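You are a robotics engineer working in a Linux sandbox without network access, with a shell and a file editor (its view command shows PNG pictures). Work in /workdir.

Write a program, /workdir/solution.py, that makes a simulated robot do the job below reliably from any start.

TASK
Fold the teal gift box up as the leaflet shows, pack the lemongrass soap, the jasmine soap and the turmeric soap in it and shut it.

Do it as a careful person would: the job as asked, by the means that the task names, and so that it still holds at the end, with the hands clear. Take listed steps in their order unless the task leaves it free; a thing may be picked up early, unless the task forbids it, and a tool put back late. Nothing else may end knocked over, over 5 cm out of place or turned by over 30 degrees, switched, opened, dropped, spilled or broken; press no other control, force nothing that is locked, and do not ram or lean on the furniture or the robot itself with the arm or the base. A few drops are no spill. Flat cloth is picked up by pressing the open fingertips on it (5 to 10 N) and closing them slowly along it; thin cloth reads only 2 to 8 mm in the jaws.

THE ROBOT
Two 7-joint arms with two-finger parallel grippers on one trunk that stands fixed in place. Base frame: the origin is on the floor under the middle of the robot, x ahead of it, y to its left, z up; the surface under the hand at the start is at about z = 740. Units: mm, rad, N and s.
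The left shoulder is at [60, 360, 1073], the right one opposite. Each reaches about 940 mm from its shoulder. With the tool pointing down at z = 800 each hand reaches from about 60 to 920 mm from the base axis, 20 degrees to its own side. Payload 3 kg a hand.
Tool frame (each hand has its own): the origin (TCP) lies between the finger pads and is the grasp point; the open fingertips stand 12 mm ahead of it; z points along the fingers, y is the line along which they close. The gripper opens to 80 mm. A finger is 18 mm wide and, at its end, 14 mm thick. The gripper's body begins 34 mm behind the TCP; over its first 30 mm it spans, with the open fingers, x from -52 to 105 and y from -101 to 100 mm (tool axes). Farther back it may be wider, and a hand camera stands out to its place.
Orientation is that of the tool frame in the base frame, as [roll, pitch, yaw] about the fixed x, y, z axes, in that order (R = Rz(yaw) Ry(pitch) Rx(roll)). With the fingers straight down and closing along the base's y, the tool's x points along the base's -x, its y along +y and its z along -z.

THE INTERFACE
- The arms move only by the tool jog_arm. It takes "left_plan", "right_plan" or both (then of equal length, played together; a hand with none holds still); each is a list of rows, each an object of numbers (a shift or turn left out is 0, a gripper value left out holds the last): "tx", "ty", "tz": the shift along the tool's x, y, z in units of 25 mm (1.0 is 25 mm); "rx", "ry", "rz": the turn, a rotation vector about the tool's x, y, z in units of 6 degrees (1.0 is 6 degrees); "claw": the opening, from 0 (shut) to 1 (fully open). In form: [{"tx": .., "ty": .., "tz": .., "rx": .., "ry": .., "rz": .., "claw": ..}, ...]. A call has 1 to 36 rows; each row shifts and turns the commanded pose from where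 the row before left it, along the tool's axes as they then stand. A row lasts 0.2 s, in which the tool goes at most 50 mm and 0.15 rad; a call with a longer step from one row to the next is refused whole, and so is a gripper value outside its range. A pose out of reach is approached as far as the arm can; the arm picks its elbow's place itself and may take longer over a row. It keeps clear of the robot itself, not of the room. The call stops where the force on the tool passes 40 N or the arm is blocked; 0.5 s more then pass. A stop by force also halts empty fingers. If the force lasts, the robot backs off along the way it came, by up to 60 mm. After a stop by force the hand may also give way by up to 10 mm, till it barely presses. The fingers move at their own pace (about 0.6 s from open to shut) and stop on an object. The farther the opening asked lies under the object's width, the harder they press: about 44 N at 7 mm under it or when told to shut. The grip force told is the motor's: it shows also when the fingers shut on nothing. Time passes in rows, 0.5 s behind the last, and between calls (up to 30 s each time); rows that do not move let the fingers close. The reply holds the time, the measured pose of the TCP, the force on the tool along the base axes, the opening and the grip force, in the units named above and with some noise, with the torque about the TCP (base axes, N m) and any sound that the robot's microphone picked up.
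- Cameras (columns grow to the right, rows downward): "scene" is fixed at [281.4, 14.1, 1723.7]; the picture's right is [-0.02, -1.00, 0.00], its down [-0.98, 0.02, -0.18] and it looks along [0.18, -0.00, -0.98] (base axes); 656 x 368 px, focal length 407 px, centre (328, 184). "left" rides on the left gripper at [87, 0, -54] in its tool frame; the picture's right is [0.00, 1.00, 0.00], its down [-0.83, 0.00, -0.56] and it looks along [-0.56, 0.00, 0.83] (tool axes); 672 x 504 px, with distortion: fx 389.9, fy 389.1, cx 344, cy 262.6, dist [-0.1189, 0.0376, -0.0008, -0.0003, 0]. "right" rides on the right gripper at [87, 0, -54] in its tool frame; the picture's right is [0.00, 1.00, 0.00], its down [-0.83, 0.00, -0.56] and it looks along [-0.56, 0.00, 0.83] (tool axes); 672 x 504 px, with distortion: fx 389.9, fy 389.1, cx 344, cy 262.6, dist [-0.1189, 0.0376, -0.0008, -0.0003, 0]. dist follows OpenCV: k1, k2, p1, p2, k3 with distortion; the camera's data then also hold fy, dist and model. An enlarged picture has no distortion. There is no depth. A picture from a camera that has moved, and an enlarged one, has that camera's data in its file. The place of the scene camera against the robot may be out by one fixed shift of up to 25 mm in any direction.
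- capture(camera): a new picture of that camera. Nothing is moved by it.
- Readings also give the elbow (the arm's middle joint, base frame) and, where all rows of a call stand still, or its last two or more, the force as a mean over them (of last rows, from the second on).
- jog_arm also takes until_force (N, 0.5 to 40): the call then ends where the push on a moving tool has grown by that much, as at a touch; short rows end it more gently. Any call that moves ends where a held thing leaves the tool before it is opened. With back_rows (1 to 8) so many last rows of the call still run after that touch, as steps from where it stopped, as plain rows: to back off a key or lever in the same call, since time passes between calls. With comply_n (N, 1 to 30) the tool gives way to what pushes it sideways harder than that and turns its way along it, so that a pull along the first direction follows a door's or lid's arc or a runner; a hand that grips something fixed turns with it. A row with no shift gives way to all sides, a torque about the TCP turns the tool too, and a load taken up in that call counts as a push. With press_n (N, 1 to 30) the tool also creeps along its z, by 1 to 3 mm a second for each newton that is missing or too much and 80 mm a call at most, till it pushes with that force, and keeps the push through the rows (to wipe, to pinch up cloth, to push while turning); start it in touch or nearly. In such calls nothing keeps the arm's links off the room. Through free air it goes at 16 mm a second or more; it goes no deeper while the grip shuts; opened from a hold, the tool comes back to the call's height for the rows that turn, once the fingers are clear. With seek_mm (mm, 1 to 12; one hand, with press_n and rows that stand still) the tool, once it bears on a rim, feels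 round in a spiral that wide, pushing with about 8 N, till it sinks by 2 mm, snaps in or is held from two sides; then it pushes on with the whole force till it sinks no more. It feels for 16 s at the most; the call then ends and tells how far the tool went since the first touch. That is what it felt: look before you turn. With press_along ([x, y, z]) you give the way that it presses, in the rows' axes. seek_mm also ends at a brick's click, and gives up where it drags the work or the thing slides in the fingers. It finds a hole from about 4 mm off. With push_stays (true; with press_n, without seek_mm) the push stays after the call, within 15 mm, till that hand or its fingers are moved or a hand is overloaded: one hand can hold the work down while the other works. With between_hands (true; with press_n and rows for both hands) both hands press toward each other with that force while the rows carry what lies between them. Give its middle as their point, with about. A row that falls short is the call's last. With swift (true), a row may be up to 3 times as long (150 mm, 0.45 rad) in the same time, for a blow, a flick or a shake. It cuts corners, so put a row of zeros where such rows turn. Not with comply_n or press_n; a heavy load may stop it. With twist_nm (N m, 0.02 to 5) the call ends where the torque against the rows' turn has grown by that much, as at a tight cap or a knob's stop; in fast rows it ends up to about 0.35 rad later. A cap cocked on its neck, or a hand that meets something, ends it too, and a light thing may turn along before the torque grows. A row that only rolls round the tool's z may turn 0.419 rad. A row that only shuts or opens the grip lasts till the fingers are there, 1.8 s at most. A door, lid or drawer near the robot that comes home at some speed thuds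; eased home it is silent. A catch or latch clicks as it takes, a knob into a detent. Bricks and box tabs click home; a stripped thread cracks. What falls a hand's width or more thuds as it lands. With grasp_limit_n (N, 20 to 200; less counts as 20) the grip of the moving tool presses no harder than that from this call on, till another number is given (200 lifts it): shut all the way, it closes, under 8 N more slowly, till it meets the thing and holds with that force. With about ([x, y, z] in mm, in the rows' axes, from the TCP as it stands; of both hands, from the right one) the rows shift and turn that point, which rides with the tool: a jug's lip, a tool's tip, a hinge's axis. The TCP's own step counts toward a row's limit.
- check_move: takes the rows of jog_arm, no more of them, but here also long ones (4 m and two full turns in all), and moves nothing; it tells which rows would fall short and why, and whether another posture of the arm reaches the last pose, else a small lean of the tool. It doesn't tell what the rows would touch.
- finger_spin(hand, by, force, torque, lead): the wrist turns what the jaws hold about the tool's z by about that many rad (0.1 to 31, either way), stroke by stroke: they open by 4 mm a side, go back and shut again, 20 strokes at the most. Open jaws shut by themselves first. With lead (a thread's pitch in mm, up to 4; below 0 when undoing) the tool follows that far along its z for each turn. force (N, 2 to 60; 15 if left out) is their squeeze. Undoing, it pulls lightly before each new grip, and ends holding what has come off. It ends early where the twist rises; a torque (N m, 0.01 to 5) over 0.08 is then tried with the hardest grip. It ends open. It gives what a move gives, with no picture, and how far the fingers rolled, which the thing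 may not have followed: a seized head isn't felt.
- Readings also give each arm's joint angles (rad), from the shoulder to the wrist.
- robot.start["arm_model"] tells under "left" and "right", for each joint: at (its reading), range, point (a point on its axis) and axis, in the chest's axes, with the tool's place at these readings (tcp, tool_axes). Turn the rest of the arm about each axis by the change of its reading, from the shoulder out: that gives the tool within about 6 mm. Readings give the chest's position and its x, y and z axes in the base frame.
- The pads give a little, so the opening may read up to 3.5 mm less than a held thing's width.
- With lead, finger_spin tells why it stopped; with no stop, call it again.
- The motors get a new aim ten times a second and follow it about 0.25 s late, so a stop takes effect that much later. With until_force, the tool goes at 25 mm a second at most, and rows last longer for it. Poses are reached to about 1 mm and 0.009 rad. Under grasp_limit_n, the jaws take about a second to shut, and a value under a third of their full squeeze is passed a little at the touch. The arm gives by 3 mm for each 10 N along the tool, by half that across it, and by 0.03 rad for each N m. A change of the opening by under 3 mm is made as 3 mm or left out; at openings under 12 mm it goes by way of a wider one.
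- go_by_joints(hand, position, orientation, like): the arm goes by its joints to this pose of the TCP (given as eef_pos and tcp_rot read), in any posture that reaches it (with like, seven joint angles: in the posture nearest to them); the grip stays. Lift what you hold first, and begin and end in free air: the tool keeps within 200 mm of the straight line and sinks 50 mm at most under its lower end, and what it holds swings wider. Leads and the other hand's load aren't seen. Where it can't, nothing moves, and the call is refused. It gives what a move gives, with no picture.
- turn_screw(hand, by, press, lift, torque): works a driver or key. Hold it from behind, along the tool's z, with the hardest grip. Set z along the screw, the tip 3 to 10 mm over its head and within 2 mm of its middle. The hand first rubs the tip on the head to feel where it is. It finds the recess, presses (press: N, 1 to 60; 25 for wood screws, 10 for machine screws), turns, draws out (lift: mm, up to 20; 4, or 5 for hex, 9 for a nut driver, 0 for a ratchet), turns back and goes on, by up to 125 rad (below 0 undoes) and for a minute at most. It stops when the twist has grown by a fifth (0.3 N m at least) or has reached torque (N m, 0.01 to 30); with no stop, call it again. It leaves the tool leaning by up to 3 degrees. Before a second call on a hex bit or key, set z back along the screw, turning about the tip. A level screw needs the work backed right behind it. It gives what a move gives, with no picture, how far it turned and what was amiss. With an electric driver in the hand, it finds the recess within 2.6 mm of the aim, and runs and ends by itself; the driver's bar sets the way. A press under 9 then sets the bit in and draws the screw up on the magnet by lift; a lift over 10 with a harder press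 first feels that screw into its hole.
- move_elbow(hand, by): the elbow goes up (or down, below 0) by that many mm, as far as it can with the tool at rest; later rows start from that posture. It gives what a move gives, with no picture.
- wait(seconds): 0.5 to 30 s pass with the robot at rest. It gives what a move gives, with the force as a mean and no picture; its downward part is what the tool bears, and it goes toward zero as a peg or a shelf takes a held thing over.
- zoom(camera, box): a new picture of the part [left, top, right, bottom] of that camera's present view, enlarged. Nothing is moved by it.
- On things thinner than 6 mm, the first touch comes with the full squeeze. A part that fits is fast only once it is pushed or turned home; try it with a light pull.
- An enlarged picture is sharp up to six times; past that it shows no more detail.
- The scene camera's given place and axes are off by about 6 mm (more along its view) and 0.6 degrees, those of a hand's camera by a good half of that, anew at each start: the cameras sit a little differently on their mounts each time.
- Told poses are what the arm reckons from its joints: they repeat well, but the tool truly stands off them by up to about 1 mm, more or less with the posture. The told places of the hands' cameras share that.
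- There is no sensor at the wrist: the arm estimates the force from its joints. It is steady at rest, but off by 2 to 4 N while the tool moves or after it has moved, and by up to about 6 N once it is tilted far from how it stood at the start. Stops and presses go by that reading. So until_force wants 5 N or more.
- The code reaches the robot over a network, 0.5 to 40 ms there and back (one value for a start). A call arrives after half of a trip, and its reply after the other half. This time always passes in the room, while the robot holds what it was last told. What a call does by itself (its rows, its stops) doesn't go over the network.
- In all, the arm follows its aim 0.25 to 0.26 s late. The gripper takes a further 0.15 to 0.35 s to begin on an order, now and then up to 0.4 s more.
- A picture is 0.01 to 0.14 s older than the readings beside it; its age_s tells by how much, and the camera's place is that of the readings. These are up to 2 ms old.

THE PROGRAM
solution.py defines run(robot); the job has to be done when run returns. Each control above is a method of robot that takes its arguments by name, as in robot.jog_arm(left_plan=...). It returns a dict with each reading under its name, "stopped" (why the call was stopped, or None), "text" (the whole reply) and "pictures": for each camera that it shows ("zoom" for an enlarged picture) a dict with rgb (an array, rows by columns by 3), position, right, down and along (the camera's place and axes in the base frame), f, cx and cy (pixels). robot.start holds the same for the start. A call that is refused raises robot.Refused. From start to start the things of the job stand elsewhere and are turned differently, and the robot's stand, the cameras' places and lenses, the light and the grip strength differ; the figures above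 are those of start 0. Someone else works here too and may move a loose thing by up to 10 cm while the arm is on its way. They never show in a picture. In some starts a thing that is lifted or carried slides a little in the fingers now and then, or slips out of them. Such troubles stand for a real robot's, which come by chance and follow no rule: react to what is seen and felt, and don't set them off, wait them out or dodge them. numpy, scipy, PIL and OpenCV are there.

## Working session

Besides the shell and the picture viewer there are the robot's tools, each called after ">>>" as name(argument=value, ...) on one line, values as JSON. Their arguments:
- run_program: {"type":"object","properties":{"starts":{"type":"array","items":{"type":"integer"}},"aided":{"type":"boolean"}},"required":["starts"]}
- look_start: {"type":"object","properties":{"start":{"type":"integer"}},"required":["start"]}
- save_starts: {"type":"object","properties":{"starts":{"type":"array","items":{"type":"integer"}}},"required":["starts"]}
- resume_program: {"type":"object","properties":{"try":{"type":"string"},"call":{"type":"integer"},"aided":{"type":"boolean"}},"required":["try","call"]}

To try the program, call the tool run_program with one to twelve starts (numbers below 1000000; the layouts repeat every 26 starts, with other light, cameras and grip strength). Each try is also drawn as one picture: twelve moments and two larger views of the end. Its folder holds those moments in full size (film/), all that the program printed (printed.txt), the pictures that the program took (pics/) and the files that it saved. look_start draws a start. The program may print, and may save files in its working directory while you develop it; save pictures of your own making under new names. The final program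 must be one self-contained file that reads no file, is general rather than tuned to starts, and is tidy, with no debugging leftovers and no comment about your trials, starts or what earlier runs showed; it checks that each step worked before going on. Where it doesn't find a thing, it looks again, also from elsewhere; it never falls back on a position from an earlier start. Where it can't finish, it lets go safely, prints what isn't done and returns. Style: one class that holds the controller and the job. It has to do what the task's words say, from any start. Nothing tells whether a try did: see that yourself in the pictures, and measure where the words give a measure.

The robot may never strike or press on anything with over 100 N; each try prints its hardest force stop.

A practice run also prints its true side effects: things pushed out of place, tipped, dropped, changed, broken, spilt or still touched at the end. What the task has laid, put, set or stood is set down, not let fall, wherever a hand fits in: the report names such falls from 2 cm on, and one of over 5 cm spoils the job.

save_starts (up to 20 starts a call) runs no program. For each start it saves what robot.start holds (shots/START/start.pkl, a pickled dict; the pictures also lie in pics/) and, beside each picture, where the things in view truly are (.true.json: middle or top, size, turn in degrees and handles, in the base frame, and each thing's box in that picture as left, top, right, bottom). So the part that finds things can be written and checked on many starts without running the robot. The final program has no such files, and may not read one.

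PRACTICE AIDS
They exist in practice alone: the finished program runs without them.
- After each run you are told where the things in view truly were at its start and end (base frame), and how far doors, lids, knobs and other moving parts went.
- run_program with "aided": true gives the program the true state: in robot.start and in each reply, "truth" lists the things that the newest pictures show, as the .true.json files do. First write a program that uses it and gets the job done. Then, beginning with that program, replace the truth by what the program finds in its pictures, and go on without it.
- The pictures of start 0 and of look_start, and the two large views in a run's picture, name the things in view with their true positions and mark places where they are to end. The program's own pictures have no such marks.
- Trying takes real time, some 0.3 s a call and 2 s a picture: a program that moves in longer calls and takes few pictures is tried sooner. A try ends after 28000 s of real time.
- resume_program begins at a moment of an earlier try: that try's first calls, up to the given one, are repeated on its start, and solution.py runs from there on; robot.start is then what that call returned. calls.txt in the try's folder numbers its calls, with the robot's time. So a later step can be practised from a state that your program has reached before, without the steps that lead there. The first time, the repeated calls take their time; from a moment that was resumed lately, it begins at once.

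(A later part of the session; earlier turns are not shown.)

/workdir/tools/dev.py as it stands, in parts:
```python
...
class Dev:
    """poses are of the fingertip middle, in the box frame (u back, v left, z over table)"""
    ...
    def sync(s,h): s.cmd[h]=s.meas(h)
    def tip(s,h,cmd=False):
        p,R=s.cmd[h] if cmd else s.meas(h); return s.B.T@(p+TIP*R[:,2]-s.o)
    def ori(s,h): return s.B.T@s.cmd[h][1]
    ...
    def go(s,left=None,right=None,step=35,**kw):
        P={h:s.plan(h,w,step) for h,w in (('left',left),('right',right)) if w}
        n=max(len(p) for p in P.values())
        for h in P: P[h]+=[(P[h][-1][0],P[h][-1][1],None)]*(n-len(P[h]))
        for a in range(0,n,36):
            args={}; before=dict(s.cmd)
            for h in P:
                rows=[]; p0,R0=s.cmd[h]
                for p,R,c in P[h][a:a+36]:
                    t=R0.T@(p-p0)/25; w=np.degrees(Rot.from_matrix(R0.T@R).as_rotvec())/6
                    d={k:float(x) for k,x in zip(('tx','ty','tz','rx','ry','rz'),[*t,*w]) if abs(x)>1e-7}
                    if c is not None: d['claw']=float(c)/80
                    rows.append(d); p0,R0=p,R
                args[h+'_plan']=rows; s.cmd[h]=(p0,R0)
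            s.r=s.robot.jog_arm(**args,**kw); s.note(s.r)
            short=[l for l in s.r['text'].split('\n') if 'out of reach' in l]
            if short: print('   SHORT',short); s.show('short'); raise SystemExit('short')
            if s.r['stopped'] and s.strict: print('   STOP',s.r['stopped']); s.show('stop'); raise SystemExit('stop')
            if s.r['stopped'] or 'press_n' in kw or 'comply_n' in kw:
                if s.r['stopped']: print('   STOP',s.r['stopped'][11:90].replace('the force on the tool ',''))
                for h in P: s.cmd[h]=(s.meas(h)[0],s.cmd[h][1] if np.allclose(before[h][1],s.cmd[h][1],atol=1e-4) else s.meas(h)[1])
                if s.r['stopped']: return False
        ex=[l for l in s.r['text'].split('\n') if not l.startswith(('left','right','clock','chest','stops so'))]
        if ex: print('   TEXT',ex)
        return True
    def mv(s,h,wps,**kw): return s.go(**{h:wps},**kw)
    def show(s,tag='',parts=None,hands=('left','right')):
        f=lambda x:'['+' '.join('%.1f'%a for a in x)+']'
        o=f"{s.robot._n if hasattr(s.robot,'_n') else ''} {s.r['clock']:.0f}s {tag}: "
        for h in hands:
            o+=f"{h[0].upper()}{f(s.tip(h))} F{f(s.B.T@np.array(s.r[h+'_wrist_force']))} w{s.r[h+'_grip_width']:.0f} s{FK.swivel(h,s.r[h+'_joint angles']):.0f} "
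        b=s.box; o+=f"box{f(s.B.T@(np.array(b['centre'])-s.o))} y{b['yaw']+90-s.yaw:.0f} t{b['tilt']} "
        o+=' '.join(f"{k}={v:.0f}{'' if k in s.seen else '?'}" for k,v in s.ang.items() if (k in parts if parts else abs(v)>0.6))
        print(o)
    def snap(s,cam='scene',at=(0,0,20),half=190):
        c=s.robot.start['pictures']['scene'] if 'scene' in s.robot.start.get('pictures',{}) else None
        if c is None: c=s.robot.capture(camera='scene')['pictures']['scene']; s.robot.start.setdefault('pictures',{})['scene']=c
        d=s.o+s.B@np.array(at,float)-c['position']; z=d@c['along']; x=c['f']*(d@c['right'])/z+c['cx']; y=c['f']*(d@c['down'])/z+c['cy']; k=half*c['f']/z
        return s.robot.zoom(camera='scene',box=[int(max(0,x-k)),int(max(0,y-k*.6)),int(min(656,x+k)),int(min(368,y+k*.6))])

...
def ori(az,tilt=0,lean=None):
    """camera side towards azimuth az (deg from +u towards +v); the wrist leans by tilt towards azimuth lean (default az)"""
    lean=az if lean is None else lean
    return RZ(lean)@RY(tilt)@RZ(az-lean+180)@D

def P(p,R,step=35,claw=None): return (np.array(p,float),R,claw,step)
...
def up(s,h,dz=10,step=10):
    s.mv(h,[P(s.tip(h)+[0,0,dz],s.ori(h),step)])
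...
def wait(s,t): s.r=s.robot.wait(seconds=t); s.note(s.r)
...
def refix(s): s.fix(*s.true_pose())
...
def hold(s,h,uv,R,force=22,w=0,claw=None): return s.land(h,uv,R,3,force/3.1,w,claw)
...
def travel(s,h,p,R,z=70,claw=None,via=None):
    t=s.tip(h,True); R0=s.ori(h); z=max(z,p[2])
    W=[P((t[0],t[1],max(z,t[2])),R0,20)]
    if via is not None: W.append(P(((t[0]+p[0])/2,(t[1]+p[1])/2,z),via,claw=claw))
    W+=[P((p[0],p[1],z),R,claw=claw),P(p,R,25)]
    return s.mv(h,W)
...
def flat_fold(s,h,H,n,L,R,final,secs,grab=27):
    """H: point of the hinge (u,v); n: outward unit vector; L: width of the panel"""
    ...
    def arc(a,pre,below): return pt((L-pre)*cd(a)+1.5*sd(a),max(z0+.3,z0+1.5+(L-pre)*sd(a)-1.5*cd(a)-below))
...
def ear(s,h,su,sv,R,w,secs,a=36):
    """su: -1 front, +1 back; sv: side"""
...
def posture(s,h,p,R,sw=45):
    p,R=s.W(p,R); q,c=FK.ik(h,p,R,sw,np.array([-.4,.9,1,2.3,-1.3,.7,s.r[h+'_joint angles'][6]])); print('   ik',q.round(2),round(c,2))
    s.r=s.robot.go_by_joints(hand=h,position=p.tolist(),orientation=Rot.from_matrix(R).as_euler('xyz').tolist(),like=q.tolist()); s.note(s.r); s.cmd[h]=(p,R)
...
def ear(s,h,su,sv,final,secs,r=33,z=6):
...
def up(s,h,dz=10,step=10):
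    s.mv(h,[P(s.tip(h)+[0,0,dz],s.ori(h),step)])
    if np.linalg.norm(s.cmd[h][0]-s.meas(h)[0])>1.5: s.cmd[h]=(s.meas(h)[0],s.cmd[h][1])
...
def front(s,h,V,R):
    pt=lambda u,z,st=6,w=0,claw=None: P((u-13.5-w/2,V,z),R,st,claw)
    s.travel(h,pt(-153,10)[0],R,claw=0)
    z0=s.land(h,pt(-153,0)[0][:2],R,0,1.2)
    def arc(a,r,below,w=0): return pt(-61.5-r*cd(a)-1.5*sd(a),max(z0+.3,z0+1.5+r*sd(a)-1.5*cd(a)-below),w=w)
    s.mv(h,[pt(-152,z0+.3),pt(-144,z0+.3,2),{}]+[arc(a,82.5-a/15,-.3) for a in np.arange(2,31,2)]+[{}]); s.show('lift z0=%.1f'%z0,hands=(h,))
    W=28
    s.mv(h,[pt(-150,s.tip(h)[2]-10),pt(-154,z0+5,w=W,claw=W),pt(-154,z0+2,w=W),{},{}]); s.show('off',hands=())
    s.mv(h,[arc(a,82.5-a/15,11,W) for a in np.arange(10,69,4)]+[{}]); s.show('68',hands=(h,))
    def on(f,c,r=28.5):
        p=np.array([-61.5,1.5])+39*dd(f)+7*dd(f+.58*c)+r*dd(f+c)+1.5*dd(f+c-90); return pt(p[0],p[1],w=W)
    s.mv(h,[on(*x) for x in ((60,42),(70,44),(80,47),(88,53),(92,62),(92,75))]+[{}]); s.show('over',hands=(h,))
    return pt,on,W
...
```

```bash
cd /workdir; python3 - <<'E'
s=open('tools/dev.py').read()
s=s.replace("for a in np.arange(2,31,2)]+[{}]); s.show('lift","for a in [*np.arange(2,20,2),*np.arange(20,57,3)]]+[{}]); s.show('lift")
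s=s.replace("s.mv(h,[pt(-150,s.tip(h)[2]-10),pt(-154,z0+5,w=W,claw=W),pt(-154,z0+2,w=W),{},{}])","s.mv(h,[arc(a,min(92,79+(56-a)*.7),6) for a in np.arange(52,9,-6)]+[pt(-154,z0+7,w=W,claw=W),{},{}])")
s=s.replace("[arc(a,82.5-a/15,11,W) for a in np.arange(10,69,4)]","[arc(a,82.5-a/15,11,W) for a in np.arange(16,69,4)]")
open('tools/dev.py','w').write(s)
E
cat > solution.py <<'E'
import sys; sys.path.insert(0,'/workdir/tools')
from dev import *
def run(robot):
    d=Dev(robot); d.refix()
    pt,on,W=d.front('right',-58,ori(-90))
    d.snap()
    d.up('left',10,3); d.mv('left',[P((35,70,60),d.ori('left'),15),P((60,170,70),d.ori('left'))]); d.show('released',hands=('right',))
    d.mv('right',[on(92,90),pt(-24.5,40,3,W),{}]); d.show('flat',hands=('right',))
    d.mv('right',[pt(-24.5,28,3,W),{}]); d.show('28',hands=('right',))
    d.mv('right',[pt(-24.5,15,3,W),{}]); d.show('15',hands=('right',))
    d.mv('right',[pt(-58+13.5,15,2,0,0),{},{},{}]); d.show('pinch',hands=('right',))
    d.mv('right',[{'claw':30},pt(-58+13.5,70,10)]); d.show('end',hands=('right',)); d.snap()
E
```

```text
(no output)
```

>>> resume_program(try="024_start12", call=56, aided=true)

```text
start 12: the program crashed; ended at 225 s after 12 calls; force stops 1, the hardest at 45 N; side effects: gift box inner is still touched; picture: runs/025_start12/film.png
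truly, at the start (base frame, mm): teal gift box middle [514.0, -57.0, 741.0], turned -76.0 degrees; lemongrass soap middle [485.0, 247.0, 752.0], turned -11.0 degrees; teal gift box inside top [515.0, -57.0, 743.0], turned -76.0 degrees; jasmine soap middle [645.0, 323.0, 752.0], turned -120.0 degrees; turmeric soap middle [412.0, -336.0, 752.0], turned -154.0 degrees; teal gift box right side middle [541.0, -170.0, 741.0], turned to 0.0 degrees (shut 90.0, open 0.0); teal gift box right back ear middle [619.0, -151.0, 741.0], turned to 0.0 degrees (shut 90.0, open 0.0); teal gift box right front ear middle [461.0, -189.0, 741.0], turned to 0.0 degrees (shut 90.0, open 0.0); teal gift box back wall middle [593.0, -38.0, 741.0], turned to -0.0 degrees (shut 90.0, open 0.0); teal gift box front wall middle [435.0, -76.0, 741.0], turned to -0.0 degrees (shut 90.0, open 0.0); teal gift box right lid wing middle [694.0, -123.0, 741.0], turned to 0.0 degrees (shut 90.0, open 0.0); teal gift box wall top middle [412.0, -82.0, 741.0], turned to -0.0 degrees (shut 90.0, open 0.0); teal gift box lid middle [667.0, -20.0, 741.0], turned to -0.0 degrees (shut 90.0, open 0.0); teal gift box inner wall middle [391.0, -87.0, 741.0], turned to 0.0 degrees (shut 90.0, open 0.0); teal gift box left back ear middle [565.0, 74.0, 741.0], turned to 0.0 degrees (shut 90.0, open 0.0); teal gift box left lid wing middle [644.0, 83.0, 741.0], turned to 0.0 degrees (shut 90.0, open 0.0)
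truly, at the end (base frame, mm): teal gift box middle [521.0, -57.0, 741.0], turned -76.0 degrees; lemongrass soap middle [485.0, 247.0, 752.0], turned -11.0 degrees; teal gift box inside top [522.0, -57.0, 743.0], turned -76.0 degrees; jasmine soap middle [645.0, 323.0, 752.0], turned -120.0 degrees; teal gift box right front ear middle [494.0, -146.0, 765.0], turned to 115.8 degrees (shut 90.0, open 0.0); teal gift box wall top middle [467.0, -71.0, 782.0], turned to 53.6 degrees (shut 90.0, open 0.0); teal gift box inner wall middle [488.0, -65.0, 788.0], turned to 21.1 degrees (shut 90.0, open 0.0); teal gift box front wall middle [462.0, -72.0, 761.0], turned to 94.6 degrees (shut 90.0, open 0.0); teal gift box right side middle [545.0, -155.0, 761.0], turned to 77.6 degrees (shut 90.0, open 0.0); teal gift box left back ear middle [560.0, 34.0, 765.0], turned to 85.4 degrees (shut 90.0, open 0.0); teal gift box left side middle [496.0, 41.0, 761.0], turned to 77.5 degrees (shut 90.0, open 0.0); teal gift box right back ear middle [598.0, -119.0, 765.0], turned to 85.5 degrees (shut 90.0, open 0.0); teal gift box left front ear middle [455.0, 8.0, 765.0], turned to 115.6 degrees (shut 90.0, open 0.0); teal gift box left lid wing middle [650.0, 85.0, 742.0], turned to 0.0 degrees (shut 90.0, open 0.0); teal gift box back wall middle [600.0, -38.0, 741.0], turned to 0.0 degrees (shut 90.0, open 0.0); teal gift box lid middle [673.0, -19.0, 742.0], turned to 0.0 degrees (shut 90.0, open 0.0)
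truly, parts that move: teal gift box right side turns from 90 (shut) to 0 (open) degrees: 0 at the start, 0 to 90.5 on the way, 77.6 at the end; teal gift box right back ear turns from 90 (shut) to 0 (open) degrees: 0 at the start, -0.9 to 145.4 on the way, 85.5 at the end; teal gift box right front ear turns from 90 (shut) to 0 (open) degrees: 0 at the start, -0.9 to 145.4 on the way, 115.8 at the end; teal gift box back wall turns from 90 (shut) to 0 (open) degrees: -0 at the start, -0 to -0 on the way, 0 at the end; teal gift box front wall turns from 90 (shut) to 0 (open) degrees: -0 at the start, -0 to 95.9 on the way, 94.6 at the end; teal gift box right lid wing turns from 90 (shut) to 0 (open) degrees: 0 at the start, 0 to 0.2 on the way, 0.2 at the end; teal gift box wall top turns from 90 (shut) to 0 (open) degrees: -0 at the start, -0 to 53.6 on the way, 53.6 at the end; teal gift box lid turns from 90 (shut) to 0 (open) degrees: -0 at the start, -0 to -0 on the way, 0 at the end
4 206s lift z0=-0.1: R[-122.6 -58.9 67.6] F[-7.9 -2.7 7.2] w0 s57 box[0.8 -0.7 1.0] y0 t0 LBE=85 LS=82 LFE=83 IW=14 FW=40 WT=15 RFE=86 RBE=86 RS=82
5 211s off: box[1.8 -0.9 1.0] y0 t0 LBE=85 LS=82 LFE=83 FW=15 RFE=86 RBE=86 RS=82
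6 215s 68: R[-120.2 -57.6 63.2] F[-2.0 -1.4 3.5] w27 s57 box[1.8 -0.9 1.0] y0 t0 LBE=85 LS=82 LFE=83 IW=9 FW=58 WT=10 RFE=86 RBE=86 RS=82
   CLEARANCE hands 4 body/body floor 21 fin
7 219s over: R[-55.5 -58.8 54.2] F[-4.5 1.1 5.1] w27 s59 box[1.8 -0.9 1.0] y0 t0 LBE=85 LS=78 LFE=123 IW=12 FW=96 WT=50 RFE=134 RBE=86 RS=80
   CLEARANCE hands 4 body/body floor 24 fin
   CLEARANCE hands 5 body/body floor 36 fin
11 223s released: R[-55.0 -58.7 54.4] F[-2.8 -1.3 4.7] w27 s59 box[2.8 -1.1 1.0] y0 t0 LBE=85 LS=75 LFE=116 IW=10 FW=96 WT=51 RFE=127 RBE=86 RS=78
12 224s flat: R[-51.8 -58.5 46.9] F[-7.6 -2.9 20.5] w27 s59 box[3.0 -0.2 1.0] y0 t0 LBE=85 LS=77 LFE=118 IW=24 FW=96 WT=51 RFE=128 RBE=86 RS=78
   STOP stopped in row 4 (right hand): the force on the tool passed its limit at 45 N (the readings are from after the stop); the commanded pose is now the measured one
13 226s stop: L[60.0 170.4 69.9] F[-0.1 1.0 1.2] w0 s69 R[-49.2 -57.9 48.1] F[-1.4 0.6 8.1] w28 s58 box[7.1 -0.1 1.0] y0 t0 LBE=85 LS=78 LFE=116 IW=21 FW=95 WT=54 RFE=116 RBE=86 RS=78
stop
```

```bash
cd /workdir; python3 - <<'E'
s=open('tools/dev.py').read()
s=s.replace("def on(f,c,r=28.5):","def on(f,c,r=23.5):")
s=s.replace("((60,42),(70,44),(80,47),(88,53),(92,62),(92,75))","((62,25),(70,28),(77,33),(83,42),(86,55),(86,66),(86,76))")
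s=s.replace("W=28\n","W=30\n")
open('tools/dev.py','w').write(s)
E
cat > solution.py <<'E'
import sys; sys.path.insert(0,'/workdir/tools')
from dev import *
def run(robot):
    d=Dev(robot); d.refix(); print(d.o,d.yaw)
    A=ori(180); HL=ori(90,8); HR=ori(-90,8)
    d.posture('right',(-20,-155,150),A); d.posture('left',(20,150,150),HL); d.refix()
    d.travel('left',(28,45,20),HL,claw=0); d.hold('left',(28,45),HL)
    d.flat_fold('right',(-22,-96.5),(0,-1),39,A,156,8)
    d.travel('right',(20,-130,110),HR); d.up('left',10,3); d.travel('left',(-20,155,110),A); d.posture('left',(-20,155,110),A)
    d.refix(); d.travel('right',(28,-45,20),HR); d.hold('right',(28,-45),HR)
    d.flat_fold('left',(-22,96.5),(0,1),39,A,156,8)
    d.travel('left',(-90,130,90),ori(90))
    d.up('right',10,3); d.hold('right',(0,-64),HR,18)
    d.ear('left',-1,1,146,6)
    d.ear('left',1,1,146,6)
    d.travel('left',(0,150,90),HL); d.up('right',10,3); d.travel('right',(-90,-150,90),ori(-90)); d.refix(); 
    d.travel('left',(0,64,20),HL,claw=0); d.hold('left',(0,64),HL,18)
    d.ear('right',1,-1,146,6)
    d.ear('right',-1,-1,146,6)
    d.travel('right',(-170,-58,90),ori(-90)); d.up('left',10,3)
    H=ori(0,18); d.travel('left',(28,66,20),H); d.refix(); d.hold('left',(28,66),H,24); d.show('hold')
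    pt,on,W=d.front('right',-58,ori(-90))
    d.up('left',10,3); d.mv('left',[P((35,70,60),d.ori('left'),15),P((60,170,70),d.ori('left'))]); d.show('released',hands=('right',))
    d.mv('right',[on(86,90),pt(-26,40,3,W),{}]); d.show('flat',hands=('right',))
    d.mv('right',[pt(-23,28,3,W),{}]); d.show('28',hands=('right',))
    d.mv('right',[pt(-21,15,3,W),{}]); d.show('15',hands=('right',))
    d.mv('right',[pt(-58+13.5,15,2,0,0),{},{},{}]); d.show('pinch',hands=('right',))
    d.mv('right',[{'claw':30},pt(-58+13.5,70,10)]); d.show('end',hands=('right',)); d.snap()
E
sed -i "s/        print(o)$/        print(o.replace('=',''))/" tools/dev.py
```

```text
(no output)
```

>>> run_program(starts=[12], aided=true)

```text
start 12: the program ran to its end; ended at 238 s after 70 calls; force stops 0; side effects: gift box front is still touched; gift box inner is still touched; picture: runs/026_start12/film.png
truly, at the start (base frame, mm): teal gift box middle [514.0, -57.0, 741.0], turned -76.0 degrees; lemongrass soap middle [485.0, 247.0, 752.0], turned -11.0 degrees; teal gift box inside top [515.0, -57.0, 743.0], turned -76.0 degrees; jasmine soap middle [645.0, 323.0, 752.0], turned -120.0 degrees; turmeric soap middle [412.0, -336.0, 752.0], turned -154.0 degrees; teal gift box right side middle [541.0, -170.0, 741.0], turned to 0.0 degrees (shut 90.0, open 0.0); teal gift box right back ear middle [619.0, -151.0, 741.0], turned to 0.0 degrees (shut 90.0, open 0.0); teal gift box right front ear middle [461.0, -189.0, 741.0], turned to 0.0 degrees (shut 90.0, open 0.0); teal gift box back wall middle [593.0, -38.0, 741.0], turned to -0.0 degrees (shut 90.0, open 0.0); teal gift box front wall middle [435.0, -76.0, 741.0], turned to -0.0 degrees (shut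 90.0, open 0.0); teal gift box right lid wing middle [694.0, -123.0, 741.0], turned to 0.0 degrees (shut 90.0, open 0.0); teal gift box wall top middle [412.0, -82.0, 741.0], turned to -0.0 degrees (shut 90.0, open 0.0); teal gift box lid middle [667.0, -20.0, 741.0], turned to -0.0 degrees (shut 90.0, open 0.0); teal gift box inner wall middle [391.0, -87.0, 741.0], turned to 0.0 degrees (shut 90.0, open 0.0); teal gift box left back ear middle [565.0, 74.0, 741.0], turned to 0.0 degrees (shut 90.0, open 0.0); teal gift box left lid wing middle [644.0, 83.0, 741.0], turned to 0.0 degrees (shut 90.0, open 0.0)
truly, at the end (base frame, mm): teal gift box middle [504.0, -62.0, 777.0], turned -77.0 degrees; lemongrass soap middle [485.0, 247.0, 752.0], turned -11.0 degrees; teal gift box inside top [506.0, -61.0, 778.0], turned -77.0 degrees; jasmine soap middle [645.0, 323.0, 752.0], turned -120.0 degrees; teal gift box right front ear middle [468.0, -144.0, 808.0], turned to 89.1 degrees (shut 90.0, open 0.0); teal gift box wall top middle [452.0, -73.0, 827.0], turned to 84.6 degrees (shut 90.0, open 0.0); teal gift box inner wall middle [468.0, -70.0, 814.0], turned to 44.2 degrees (shut 90.0, open 0.0); teal gift box front wall middle [447.0, -75.0, 808.0], turned to 84.5 degrees (shut 90.0, open 0.0); teal gift box right side middle [529.0, -155.0, 797.0], turned to 89.3 degrees (shut 90.0, open 0.0); teal gift box left back ear middle [548.0, 25.0, 785.0], turned to 85.6 degrees (shut 90.0, open 0.0); teal gift box left side middle [485.0, 34.0, 796.0], turned to 89.3 degrees (shut 90.0, open 0.0); teal gift box right back ear middle [582.0, -120.0, 785.0], turned to 85.1 degrees (shut 90.0, open 0.0); teal gift box left lid wing middle [633.0, 78.0, 752.0], turned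 to 0.0 degrees (shut 90.0, open 0.0); teal gift box left front ear middle [435.0, -3.0, 807.0], turned to 89.1 degrees (shut 90.0, open 0.0); teal gift box back wall middle [582.0, -43.0, 762.0], turned to 2.0 degrees (shut 90.0, open 0.0); teal gift box lid middle [655.0, -26.0, 753.0], turned to 1.8 degrees (shut 90.0, open 0.0)
truly, parts that move: teal gift box right side turns from 90 (shut) to 0 (open) degrees: 0 at the start, 0 to 145.8 on the way, 89.3 at the end; teal gift box right back ear turns from 90 (shut) to 0 (open) degrees: 0 at the start, -27.8 to 145.3 on the way, 85.1 at the end; teal gift box right front ear turns from 90 (shut) to 0 (open) degrees: 0 at the start, -27.8 to 145.4 on the way, 89.1 at the end; teal gift box back wall turns from 90 (shut) to 0 (open) degrees: -0 at the start, -0 to 2 on the way, 2 at the end; teal gift box front wall turns from 90 (shut) to 0 (open) degrees: -0 at the start, -0 to 90.8 on the way, 84.5 at the end; teal gift box right lid wing turns from 90 (shut) to 0 (open) degrees: 0 at the start, 0 to 0.1 on the way, 0.1 at the end; teal gift box wall top turns from 90 (shut) to 0 (open) degrees: -0 at the start, -0 to 98.8 on the way, 84.6 at the end; teal gift box lid turns from 90 (shut) to 0 (open) degrees: -0 at the start, -0 to 1.8 on the way, 1.8 at the end
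97.8 97.3 20.6] F[-0.3 3.1 1.1] w2 s50 box[0.2 0.9 1.0] y1 t0 RS86 RBE-12 RFE-12 LBE2 LS91 LFE85?
37 132s ear over: L[26.2 73.8 20.4] F[1.1 2.4 -0.1] w2 s61 box[1.2 0.7 1.0] y1 t0 RS86 RBE-12 RFE-12 LBE146 LS91 LFE85
38 135s ear rest: box[0.9 -0.3 1.0] y1 t0 RS86 RBE-12 RFE-12 LBE86 LS86 LFE85
45 152s ear grip: R[98.6 -97.1 20.3] F[-0.5 1.0 2.2] w2 s49 box[-0.1 -0.3 1.0] y0 t0 RS90 RFE-12? LBE86 LS86 LFE85
47 164s ear over: R[26.1 -74.1 20.6] F[0.4 -0.9 -0.3] w2 s59 box[0.9 -0.6 1.0] y0 t0 RS89 RBE145 RFE-12 LBE86 LS86 LFE85
48 167s ear rest: box[-0.1 -0.3 1.0] y0 t0 RS86 RBE86 RFE-12? LBE86 LS86 LFE85
50 173s ear grip: R[-97.7 -96.4 20.9] F[-1.1 -1.3 2.7] w2 s59 box[0.9 -0.6 1.0] y0 t0 RS91 RBE85 RFE1 LBE86 LS86 LFE85
52 184s ear over: R[-24.8 -74.1 21.0] F[0.6 0.1 -0.7] w2 s57 box[-0.1 -0.3 1.0] y0 t0 RS90 RBE85 RFE145 LBE86 LS86 LFE85
53 188s ear rest: box[-0.1 -0.3 1.0] y0 t0 RS87 RBE85 RFE86 LBE86 LS86 LFE85
57 200s hold: L[28.2 65.4 6.1] F[-4.9 8.3 23.6] w0 s71 R[-169.5 -57.0 89.3] F[-0.4 1.6 0.7] w30 s58 box[-0.1 -0.3 1.0] y0 t0 RS87? RBE85 RFE86 LBE86 LS86 LFE85
60 210s lift z0-0.3: R[-121.0 -57.7 66.6] F[-6.2 -1.4 5.4] w0 s58 box[1.8 -0.7 1.0] y0 t0 RS87 RBE85? RFE86 FW35 WT22 IW14 LBE86 LS86 LFE85
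61 215s off: box[1.8 -0.7 1.0] y0 t0 RS87? RBE85 RFE86 FW12 WT7 LBE86 LS86 LFE85
62 219s 68: R[-120.3 -56.9 62.5] F[-4.0 0.6 3.8] w29 s58 box[1.6 -1.7 1.0] y0 t0 RS87 RBE85? RFE86 FW51 WT21 IW11 LBE86 LS86 LFE85
   CLEARANCE hands 8 body/body floor 13 fin
63 222s over: R[-64.6 -56.7 56.8] F[-0.1 0.0 7.7] w30 s58 box[1.6 -1.7 1.0] y0 t0 RS86 RBE85 RFE90 FW91 WT46 IW12 LBE86 LS86 LFE91
   CLEARANCE hands 4 body/body floor 15 fin
   CLEARANCE hands 4 body/body floor 46 fin
65 227s released: R[-64.2 -56.9 56.0] F[0.8 1.5 6.7] w30 s58 box[1.6 -1.7 1.0] y0 t0 RS86 RBE85 RFE91 FW91 WT49 IW11 LBE86 LS86 LFE92
66 229s flat: R[-54.0 -56.8 42.6] F[-4.3 0.6 8.4] w29 s58 box[6.0 -0.7 1.0] y0 t0 RS88 RBE85 RFE91 FW91 WT80 IW10 LBE86 LS88 LFE93
67 231s 28: R[-49.1 -56.5 32.9] F[-1.6 -0.5 15.1] w30 s59 box[6.0 -0.7 1.0] y0 t0 RS90 RBE85 RFE90 FW91 WT99 IW18 LBE86 LS90 LFE92
68 233s 15: R[-47.5 -56.9 16.1] F[-2.1 0.3 4.7] w32 s59 box[-0.1 -0.3 1.0] y-1 t0 RS90 RBE85 RFE90 FW90 WT97 IW41 LBE86 LS90 LFE90
69 235s pinch: R[-56.2 -57.6 15.7] F[1.1 1.3 3.7] w20 s58 box[-3.5 -1.5 2.0] y0 t0 RS90 RBE85 RFE90 FW89 WT97 IW59 LBE86 LS90 LFE90
70 238s end: R[-57.1 -57.0 69.9] F[-0.1 0.3 0.6] w30 s58 box[-11.7 -1.5 37.0] y-1 t11 RS89 RBE85 RFE89 BW2 FW84 WT85 IW44 LBE86 LS89 LFE89
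```

```bash
cd /workdir; cat > solution.py <<'E'
import sys; sys.path.insert(0,'/workdir/tools')
from dev import *
def run(robot):
    d=Dev(robot); d.refix(); R=d.ori('right'); V=d.tip('right')[1]; print(d.tip('right'))
    pt=lambda u,z,st=3,claw=None:P((u,V,z),R,st,claw)
    d.mv('right',[pt(-49,8,2),pt(-49,4.6,1),{}]); d.show('low',hands=('right',))
    for w in (24,18,13,0):
        d.mv('right',[pt(-63+max(w,10)/2,4.6,2,w),{},{},{},{}]); d.show('pinch%d'%w,hands=('right',)); print(d.r['right_grasp_force'])
    d.mv('right',[{'claw':20},{},{}]); d.show('open',hands=('right',))
    d.mv('right',[{'claw':40},pt(-58,70,10)]); d.show('end',hands=('right',)); d.snap(); robot.capture(camera='left')
E
```

```text
(no output)
```

>>> resume_program(try="026_start12", call=67, aided=true)

```text
start 12: the program crashed; ended at 235 s after 1 calls; force stops 0; side effects: gift box front is still touched; gift box inner is still touched; picture: runs/027_start12/film.png
truly, at the start (base frame, mm): teal gift box middle [514.0, -57.0, 741.0], turned -76.0 degrees; lemongrass soap middle [485.0, 247.0, 752.0], turned -11.0 degrees; teal gift box inside top [515.0, -57.0, 743.0], turned -76.0 degrees; jasmine soap middle [645.0, 323.0, 752.0], turned -120.0 degrees; turmeric soap middle [412.0, -336.0, 752.0], turned -154.0 degrees; teal gift box right side middle [541.0, -170.0, 741.0], turned to 0.0 degrees (shut 90.0, open 0.0); teal gift box right back ear middle [619.0, -151.0, 741.0], turned to 0.0 degrees (shut 90.0, open 0.0); teal gift box right front ear middle [461.0, -189.0, 741.0], turned to 0.0 degrees (shut 90.0, open 0.0); teal gift box back wall middle [593.0, -38.0, 741.0], turned to -0.0 degrees (shut 90.0, open 0.0); teal gift box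 front wall middle [435.0, -76.0, 741.0], turned to -0.0 degrees (shut 90.0, open 0.0); teal gift box right lid wing middle [694.0, -123.0, 741.0], turned to 0.0 degrees (shut 90.0, open 0.0); teal gift box wall top middle [412.0, -82.0, 741.0], turned to -0.0 degrees (shut 90.0, open 0.0); teal gift box lid middle [667.0, -20.0, 741.0], turned to -0.0 degrees (shut 90.0, open 0.0); teal gift box inner wall middle [391.0, -87.0, 741.0], turned to 0.0 degrees (shut 90.0, open 0.0); teal gift box left back ear middle [565.0, 74.0, 741.0], turned to 0.0 degrees (shut 90.0, open 0.0); teal gift box left lid wing middle [644.0, 83.0, 741.0], turned to 0.0 degrees (shut 90.0, open 0.0)
truly, at the end (base frame, mm): teal gift box middle [515.0, -58.0, 742.0], turned -76.0 degrees; lemongrass soap middle [485.0, 247.0, 752.0], turned -11.0 degrees; teal gift box inside top [517.0, -58.0, 743.0], turned -76.0 degrees; jasmine soap middle [645.0, 323.0, 752.0], turned -120.0 degrees; teal gift box right front ear middle [475.0, -142.0, 761.0], turned to 89.5 degrees (shut 90.0, open 0.0); teal gift box inner wall middle [473.0, -69.0, 764.0], turned to 45.8 degrees (shut 90.0, open 0.0); teal gift box front wall middle [455.0, -73.0, 761.0], turned to 89.7 degrees (shut 90.0, open 0.0); teal gift box wall top middle [459.0, -72.0, 780.0], turned to 97.3 degrees (shut 90.0, open 0.0); teal gift box right side middle [538.0, -152.0, 761.0], turned to 90.0 degrees (shut 90.0, open 0.0); teal gift box left back ear middle [556.0, 28.0, 761.0], turned to 85.6 degrees (shut 90.0, open 0.0); teal gift box left side middle [493.0, 35.0, 761.0], turned to 90.0 degrees (shut 90.0, open 0.0); teal gift box left lid wing middle [646.0, 82.0, 742.0], turned to 0.0 degrees (shut 90.0, open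 0.0); teal gift box back wall middle [594.0, -39.0, 742.0], turned to 0.1 degrees (shut 90.0, open 0.0); teal gift box lid middle [668.0, -21.0, 742.0], turned to 0.0 degrees (shut 90.0, open 0.0); teal gift box right lid wing middle [696.0, -124.0, 742.0], turned to 0.1 degrees (shut 90.0, open 0.0); teal gift box lid flap middle [738.0, -5.0, 742.0], turned to -0.0 degrees (shut 90.0, open 0.0)
truly, parts that move: teal gift box right side turns from 90 (shut) to 0 (open) degrees: 0 at the start, 0 to 145.8 on the way, 90 at the end; teal gift box right back ear turns from 90 (shut) to 0 (open) degrees: 0 at the start, -27.8 to 145.3 on the way, 85.2 at the end; teal gift box right front ear turns from 90 (shut) to 0 (open) degrees: 0 at the start, -27.8 to 145.4 on the way, 89.5 at the end; teal gift box back wall turns from 90 (shut) to 0 (open) degrees: -0 at the start, -0 to 0.1 on the way, 0.1 at the end; teal gift box front wall turns from 90 (shut) to 0 (open) degrees: -0 at the start, -0 to 90.8 on the way, 89.7 at the end; teal gift box right lid wing turns from 90 (shut) to 0 (open) degrees: 0 at the start, 0 to 0.1 on the way, 0.1 at the end; teal gift box wall top turns from 90 (shut) to 0 (open) degrees: -0 at the start, -0 to 98.8 on the way, 97.3 at the end; teal gift box lid turns from 90 (shut) to 0 (open) degrees: -0 at the start, -0 to -0 on the way, 0 at the end
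[-47.45780808 -56.40433136  16.10001573]
   STOP stopped in row 3 (right hand): the held thing left the tool; the commanded pose is now the measured one
2 235s stop: L[60.1 169.9 69.8] F[-0.8 0.3 2.0] w0 s69 R[-48.2 -56.4 12.9] F[0.0 1.3 1.2] w30 s59 box[-0.2 0.4 2.0] y0 t0 RFE90 IW46 WT97 FW90 RS90 RBE85 LBE86 LS90 LFE90
stop
```

```bash
cd /workdir; python3 - <<'E'
s=open('tools/dev.py').read()
old=s[s.index("        for a in range(0,n,36):"):s.index("            args={}; before")]
s=s.replace(old,"        a=-36\n        while a+36<n:\n            a+=36\n")
s=s.replace("""            if s.r['stopped'] and s.strict:""","""            if s.r['stopped'] and 'held thing' in s.r['stopped']:
                import re; k=int(re.search(r'row (\\d+)',s.r['stopped']).group(1)); print('   (held thing left, row %d)'%k)
                for h in P: s.sync(h)
                a=a+k-1-36; continue
            if s.r['stopped'] and s.strict:""")
open('tools/dev.py','w').write(s)
E
```

```text
(no output)
```

>>> resume_program(try="026_start12", call=67, aided=true)

```text
start 12: the program ran to its end; ended at 250 s after 12 calls; force stops 0; side effects: none; picture: runs/028_start12/film.png
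truly, at the start (base frame, mm): teal gift box middle [514.0, -57.0, 741.0], turned -76.0 degrees; lemongrass soap middle [485.0, 247.0, 752.0], turned -11.0 degrees; teal gift box inside top [515.0, -57.0, 743.0], turned -76.0 degrees; jasmine soap middle [645.0, 323.0, 752.0], turned -120.0 degrees; turmeric soap middle [412.0, -336.0, 752.0], turned -154.0 degrees; teal gift box right side middle [541.0, -170.0, 741.0], turned to 0.0 degrees (shut 90.0, open 0.0); teal gift box right back ear middle [619.0, -151.0, 741.0], turned to 0.0 degrees (shut 90.0, open 0.0); teal gift box right front ear middle [461.0, -189.0, 741.0], turned to 0.0 degrees (shut 90.0, open 0.0); teal gift box back wall middle [593.0, -38.0, 741.0], turned to -0.0 degrees (shut 90.0, open 0.0); teal gift box front wall middle [435.0, -76.0, 741.0], turned to -0.0 degrees (shut 90.0, open 0.0); teal gift box right lid wing middle [694.0, -123.0, 741.0], turned to 0.0 degrees (shut 90.0, open 0.0); teal gift box wall top middle [412.0, -82.0, 741.0], turned to -0.0 degrees (shut 90.0, open 0.0); teal gift box lid middle [667.0, -20.0, 741.0], turned to -0.0 degrees (shut 90.0, open 0.0); teal gift box inner wall middle [391.0, -87.0, 741.0], turned to 0.0 degrees (shut 90.0, open 0.0); teal gift box left back ear middle [565.0, 74.0, 741.0], turned to 0.0 degrees (shut 90.0, open 0.0); teal gift box left lid wing middle [644.0, 83.0, 741.0], turned to 0.0 degrees (shut 90.0, open 0.0)
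truly, at the end (base frame, mm): teal gift box middle [515.0, -59.0, 742.0], turned -76.0 degrees; lemongrass soap middle [485.0, 247.0, 752.0], turned -11.0 degrees; teal gift box inside top [517.0, -58.0, 743.0], turned -76.0 degrees; jasmine soap middle [645.0, 323.0, 752.0], turned -120.0 degrees; teal gift box right front ear middle [475.0, -143.0, 762.0], turned to 89.5 degrees (shut 90.0, open 0.0); teal gift box wall top middle [458.0, -73.0, 782.0], turned to 70.3 degrees (shut 90.0, open 0.0); teal gift box inner wall middle [462.0, -72.0, 764.0], turned to 107.7 degrees (shut 90.0, open 0.0); teal gift box front wall middle [455.0, -73.0, 761.0], turned to 89.6 degrees (shut 90.0, open 0.0); teal gift box right side middle [538.0, -153.0, 761.0], turned to 88.2 degrees (shut 90.0, open 0.0); teal gift box left back ear middle [555.0, 28.0, 762.0], turned to 85.6 degrees (shut 90.0, open 0.0); teal gift box left side middle [492.0, 36.0, 761.0], turned to 88.1 degrees (shut 90.0, open 0.0); teal gift box right back ear middle [591.0, -117.0, 762.0], turned to 85.1 degrees (shut 90.0, open 0.0); teal gift box left lid wing middle [645.0, 82.0, 742.0], turned to 0.0 degrees (shut 90.0, open 0.0); teal gift box left front ear middle [441.0, -2.0, 762.0], turned to 89.5 degrees (shut 90.0, open 0.0); teal gift box back wall middle [594.0, -39.0, 742.0], turned to -0.1 degrees (shut 90.0, open 0.0); teal gift box lid middle [668.0, -21.0, 742.0], turned to -0.0 degrees (shut 90.0, open 0.0)
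truly, parts that move: teal gift box right side turns from 90 (shut) to 0 (open) degrees: 0 at the start, 0 to 90 on the way, 88.2 at the end; teal gift box right back ear turns from 90 (shut) to 0 (open) degrees: 0 at the start, 0 to 85.2 on the way, 85.1 at the end; teal gift box right front ear turns from 90 (shut) to 0 (open) degrees: 0 at the start, 0 to 89.6 on the way, 89.5 at the end; teal gift box back wall turns from 90 (shut) to 0 (open) degrees: -0 at the start, -0.2 to 0.1 on the way, -0.1 at the end; teal gift box front wall turns from 90 (shut) to 0 (open) degrees: -0 at the start, -0 to 90 on the way, 89.6 at the end; teal gift box right lid wing turns from 90 (shut) to 0 (open) degrees: 0 at the start, 0 to 0.1 on the way, 0.1 at the end; teal gift box wall top turns from 90 (shut) to 0 (open) degrees: -0 at the start, -0 to 97.9 on the way, 70.3 at the end; teal gift box lid turns from 90 (shut) to 0 (open) degrees: -0 at the start, -0 to -0 on the way, -0 at the end
[-47.48485305 -56.36407629  16.10001573]
   (held thing left, row 3)
3 237s low: R[-49.0 -56.0 6.4] F[-1.3 0.3 7.2] w30 s59 box[-1.4 -0.3 1.0] y0 t0 RFE90 IW51 WT98 FW90 RS90 RBE85 LBE86 LS90
4 239s pinch24: R[-50.6 -56.6 5.6] F[0.4 0.8 3.4] w25 s59 box[-0.4 -0.5 1.0] y0 t0 RFE90 IW59 WT97 FW89 RS90 RBE85 LBE86 LS90
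4.6
5 241s pinch18: R[-54.0 -56.1 5.7] F[-0.8 0.4 3.0] w20 s58 box[-0.4 -0.5 1.0] y0 t0 RFE89 IW81 WT84 FW88 RS88 RBE85 LBE86 LS88
8.4
   (held thing left, row 5)
7 244s pinch13: R[-56.7 -56.4 5.3] F[-1.4 0.6 4.4] w12 s58 box[-0.4 -0.5 1.0] y0 t0 RFE90 IW104 WT71 FW89 RS88 RBE85 LBE86 LS88
4.4
8 245s pinch0: R[-57.6 -56.6 5.3] F[-0.5 0.4 3.7] w9 s58 box[0.8 0.2 2.0] y0 t0 RFE90 IW109 WT71 FW90 RS88 RBE85 LBE86 LS88
21.1
9 247s open: R[-57.5 -56.5 4.4] F[-0.3 -0.7 0.2] w20 s58 box[-0.4 -0.5 2.0] y0 t0 RFE90 IW108 WT70 FW90 RS88 RBE85 LBE86 LS88
10 249s end: R[-58.2 -56.8 69.8] F[-0.2 -0.3 0.8] w40 s57 box[-0.4 -0.5 2.0] y0 t0 RFE90 IW108 WT70 FW90 RS88 RBE85 LBE86 LS88
```

```bash
cd /workdir; tail -3 runs/028_start12/calls.txt; cat > solution.py <<'E'
import sys; sys.path.insert(0,'/workdir/tools')
from dev import *
def run(robot):
    d=Dev(robot); d.refix(); R=d.ori('right'); V=-45
    pt=lambda u,z,st=3,claw=None:P((u,V,z),R,st,claw)
    d.mv('right',[pt(-55,60,10,0),{},{},pt(-55,48,4),{}])
    for z in (43,41,39,37,35,33):
        d.mv('right',[pt(-55,z,.7),{},{}]); d.show('z%d'%z,hands=('right',),parts=('FW','WT','IW','RS'))
    d.wait(6); d.show('w',hands=('right',),parts=('FW','WT','IW','RS'))
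    d.mv('right',[pt(-55,46,2),pt(-55,70,10),{}]); d.show('end',hands=('right',)); d.wait(5); d.show('end',hands=('right',))
    d.mv('right',[P((60,-40,110),ori(0,20),claw=80)]) if 0 else None
E
```

```text
77 249.4 s capture
78 249.5 s zoom
79 249.5 s capture
```

>>> resume_program(try="028_start12", call=76, aided=true)

```text
start 12: the program ran to its end; ended at 277 s after 10 calls; force stops 0; side effects: none; picture: runs/029_start12/film.png
truly, at the start (base frame, mm): teal gift box middle [514.0, -57.0, 741.0], turned -76.0 degrees; lemongrass soap middle [485.0, 247.0, 752.0], turned -11.0 degrees; teal gift box inside top [515.0, -57.0, 743.0], turned -76.0 degrees; jasmine soap middle [645.0, 323.0, 752.0], turned -120.0 degrees; turmeric soap middle [412.0, -336.0, 752.0], turned -154.0 degrees; teal gift box right side middle [541.0, -170.0, 741.0], turned to 0.0 degrees (shut 90.0, open 0.0); teal gift box right back ear middle [619.0, -151.0, 741.0], turned to 0.0 degrees (shut 90.0, open 0.0); teal gift box right front ear middle [461.0, -189.0, 741.0], turned to 0.0 degrees (shut 90.0, open 0.0); teal gift box back wall middle [593.0, -38.0, 741.0], turned to -0.0 degrees (shut 90.0, open 0.0); teal gift box front wall middle [435.0, -76.0, 741.0], turned to -0.0 degrees (shut 90.0, open 0.0); teal gift box right lid wing middle [694.0, -123.0, 741.0], turned to 0.0 degrees (shut 90.0, open 0.0); teal gift box wall top middle [412.0, -82.0, 741.0], turned to -0.0 degrees (shut 90.0, open 0.0); teal gift box lid middle [667.0, -20.0, 741.0], turned to -0.0 degrees (shut 90.0, open 0.0); teal gift box inner wall middle [391.0, -87.0, 741.0], turned to 0.0 degrees (shut 90.0, open 0.0); teal gift box left back ear middle [565.0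, 74.0, 741.0], turned to 0.0 degrees (shut 90.0, open 0.0); teal gift box left lid wing middle [644.0, 83.0, 741.0], turned to 0.0 degrees (shut 90.0, open 0.0)
truly, at the end (base frame, mm): teal gift box middle [515.0, -58.0, 742.0], turned -76.0 degrees; lemongrass soap middle [485.0, 247.0, 752.0], turned -11.0 degrees; teal gift box inside top [517.0, -58.0, 743.0], turned -76.0 degrees; jasmine soap middle [645.0, 323.0, 752.0], turned -120.0 degrees; teal gift box wall top middle [458.0, -72.0, 782.0], turned to 70.9 degrees (shut 90.0, open 0.0); teal gift box right front ear middle [476.0, -143.0, 762.0], turned to 89.5 degrees (shut 90.0, open 0.0); teal gift box inner wall middle [463.0, -71.0, 764.0], turned to 105.3 degrees (shut 90.0, open 0.0); teal gift box front wall middle [455.0, -73.0, 761.0], turned to 89.3 degrees (shut 90.0, open 0.0); teal gift box right side middle [538.0, -153.0, 761.0], turned to 88.1 degrees (shut 90.0, open 0.0); teal gift box left back ear middle [556.0, 29.0, 762.0], turned to 85.6 degrees (shut 90.0, open 0.0); teal gift box left side middle [492.0, 36.0, 761.0], turned to 87.9 degrees (shut 90.0, open 0.0); teal gift box right back ear middle [591.0, -117.0, 762.0], turned to 85.1 degrees (shut 90.0, open 0.0); teal gift box left lid wing middle [645.0, 83.0, 742.0], turned to 0.0 degrees (shut 90.0, open 0.0); teal gift box back wall middle [594.0, -39.0, 742.0], turned to 0.0 degrees (shut 90.0, open 0.0); teal gift box lid middle [668.0, -21.0, 742.0], turned to -0.0 degrees (shut 90.0, open 0.0); teal gift box right lid wing middle [696.0, -124.0, 742.0], turned to 0.1 degrees (shut 90.0, open 0.0)
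truly, parts that move: teal gift box right side turns from 90 (shut) to 0 (open) degrees: 0 at the start, 0 to 90 on the way, 88.1 at the end; teal gift box right back ear turns from 90 (shut) to 0 (open) degrees: 0 at the start, 0 to 85.2 on the way, 85.1 at the end; teal gift box right front ear turns from 90 (shut) to 0 (open) degrees: 0 at the start, 0 to 89.6 on the way, 89.5 at the end; teal gift box back wall turns from 90 (shut) to 0 (open) degrees: -0 at the start, -0.2 to 0.1 on the way, 0 at the end; teal gift box front wall turns from 90 (shut) to 0 (open) degrees: -0 at the start, -0 to 90 on the way, 89.3 at the end; teal gift box right lid wing turns from 90 (shut) to 0 (open) degrees: 0 at the start, 0 to 0.1 on the way, 0.1 at the end; teal gift box wall top turns from 90 (shut) to 0 (open) degrees: -0 at the start, -0 to 97.9 on the way, 70.9 at the end; teal gift box lid turns from 90 (shut) to 0 (open) degrees: -0 at the start, -0 to -0 on the way, -0 at the end
3 254s z43: R[-54.6 -44.8 43.8] F[0.4 -0.3 3.2] w0 s58 box[-0.2 -0.3 1.0] y0 t0 WT70 IW108 FW90 RS88
4 256s z41: R[-54.6 -44.8 43.5] F[-0.3 -0.9 6.5] w0 s58 box[-0.2 -0.3 1.0] y0 t0 WT70 IW107 FW90 RS88
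5 257s z39: R[-54.6 -44.8 43.4] F[-1.5 -1.8 12.1] w0 s58 box[-0.2 -0.3 1.0] y0 t0 WT70 IW107 FW90 RS88
6 259s z37: R[-54.5 -44.8 43.3] F[-2.5 -3.0 17.6] w0 s58 box[-0.2 -0.3 1.0] y0 t0 WT71 IW107 FW90 RS88
7 260s z35: R[-54.6 -44.8 43.3] F[-3.8 -3.7 22.8] w0 s58 box[-0.2 -0.3 1.0] y0 t0 WT71 IW106 FW90 RS88
8 262s z33: R[-54.5 -44.8 43.2] F[-4.5 -4.7 28.1] w0 s58 box[-0.2 -0.3 1.0] y0 t0 WT71 IW106 FW90 RS88
9 268s w: R[-54.2 -44.6 43.2] F[-4.0 -4.3 28.1] w0 s58 box[0.1 0.7 1.0] y0 t0 WT71 IW105 FW90 RS88
10 271s end: R[-54.9 -44.7 69.8] F[-0.9 0.2 0.3] w0 s58 box[0.1 0.7 2.0] y0 t0 RFE90 WT71 IW105 FW89 RS88 LBE86 LS88 RBE85
11 277s end: R[-54.9 -44.7 69.8] F[-0.8 0.4 0.2] w0 s58 box[0.1 0.7 2.0] y0 t0 RFE90 WT71 IW105 FW89 RS88 LBE86 LS88 RBE85
```

```bash
cd /workdir; cat > solution.py <<'E'
import sys; sys.path.insert(0,'/workdir/tools')
from dev import *
def run(robot):
    d=Dev(robot); d.refix(); R=d.ori('right'); U,V,Z=d.tip('right'); K=('FW','WT','IW','RS','RFE')
    pt=lambda z,st=3,claw=None:P((U,V,z),R,st,claw)
    def sh(t): d.show(t,hands=('right',),parts=()); print('    ',{k:d.ang[k] for k in K},d.r['right_grasp_force'],d.r['right_grip_width'])
    d.wait(2); sh('w')
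    for z in (2,0,-2,-4):
        d.mv('right',[pt(z,.7),{},{}]); sh('z%d'%z)
    d.mv('right',[pt(5,2),{'claw':20},{},{}]); sh('open')
    d.mv('right',[pt(70,10)]); sh('end')
E
```

```text
(no output)
```

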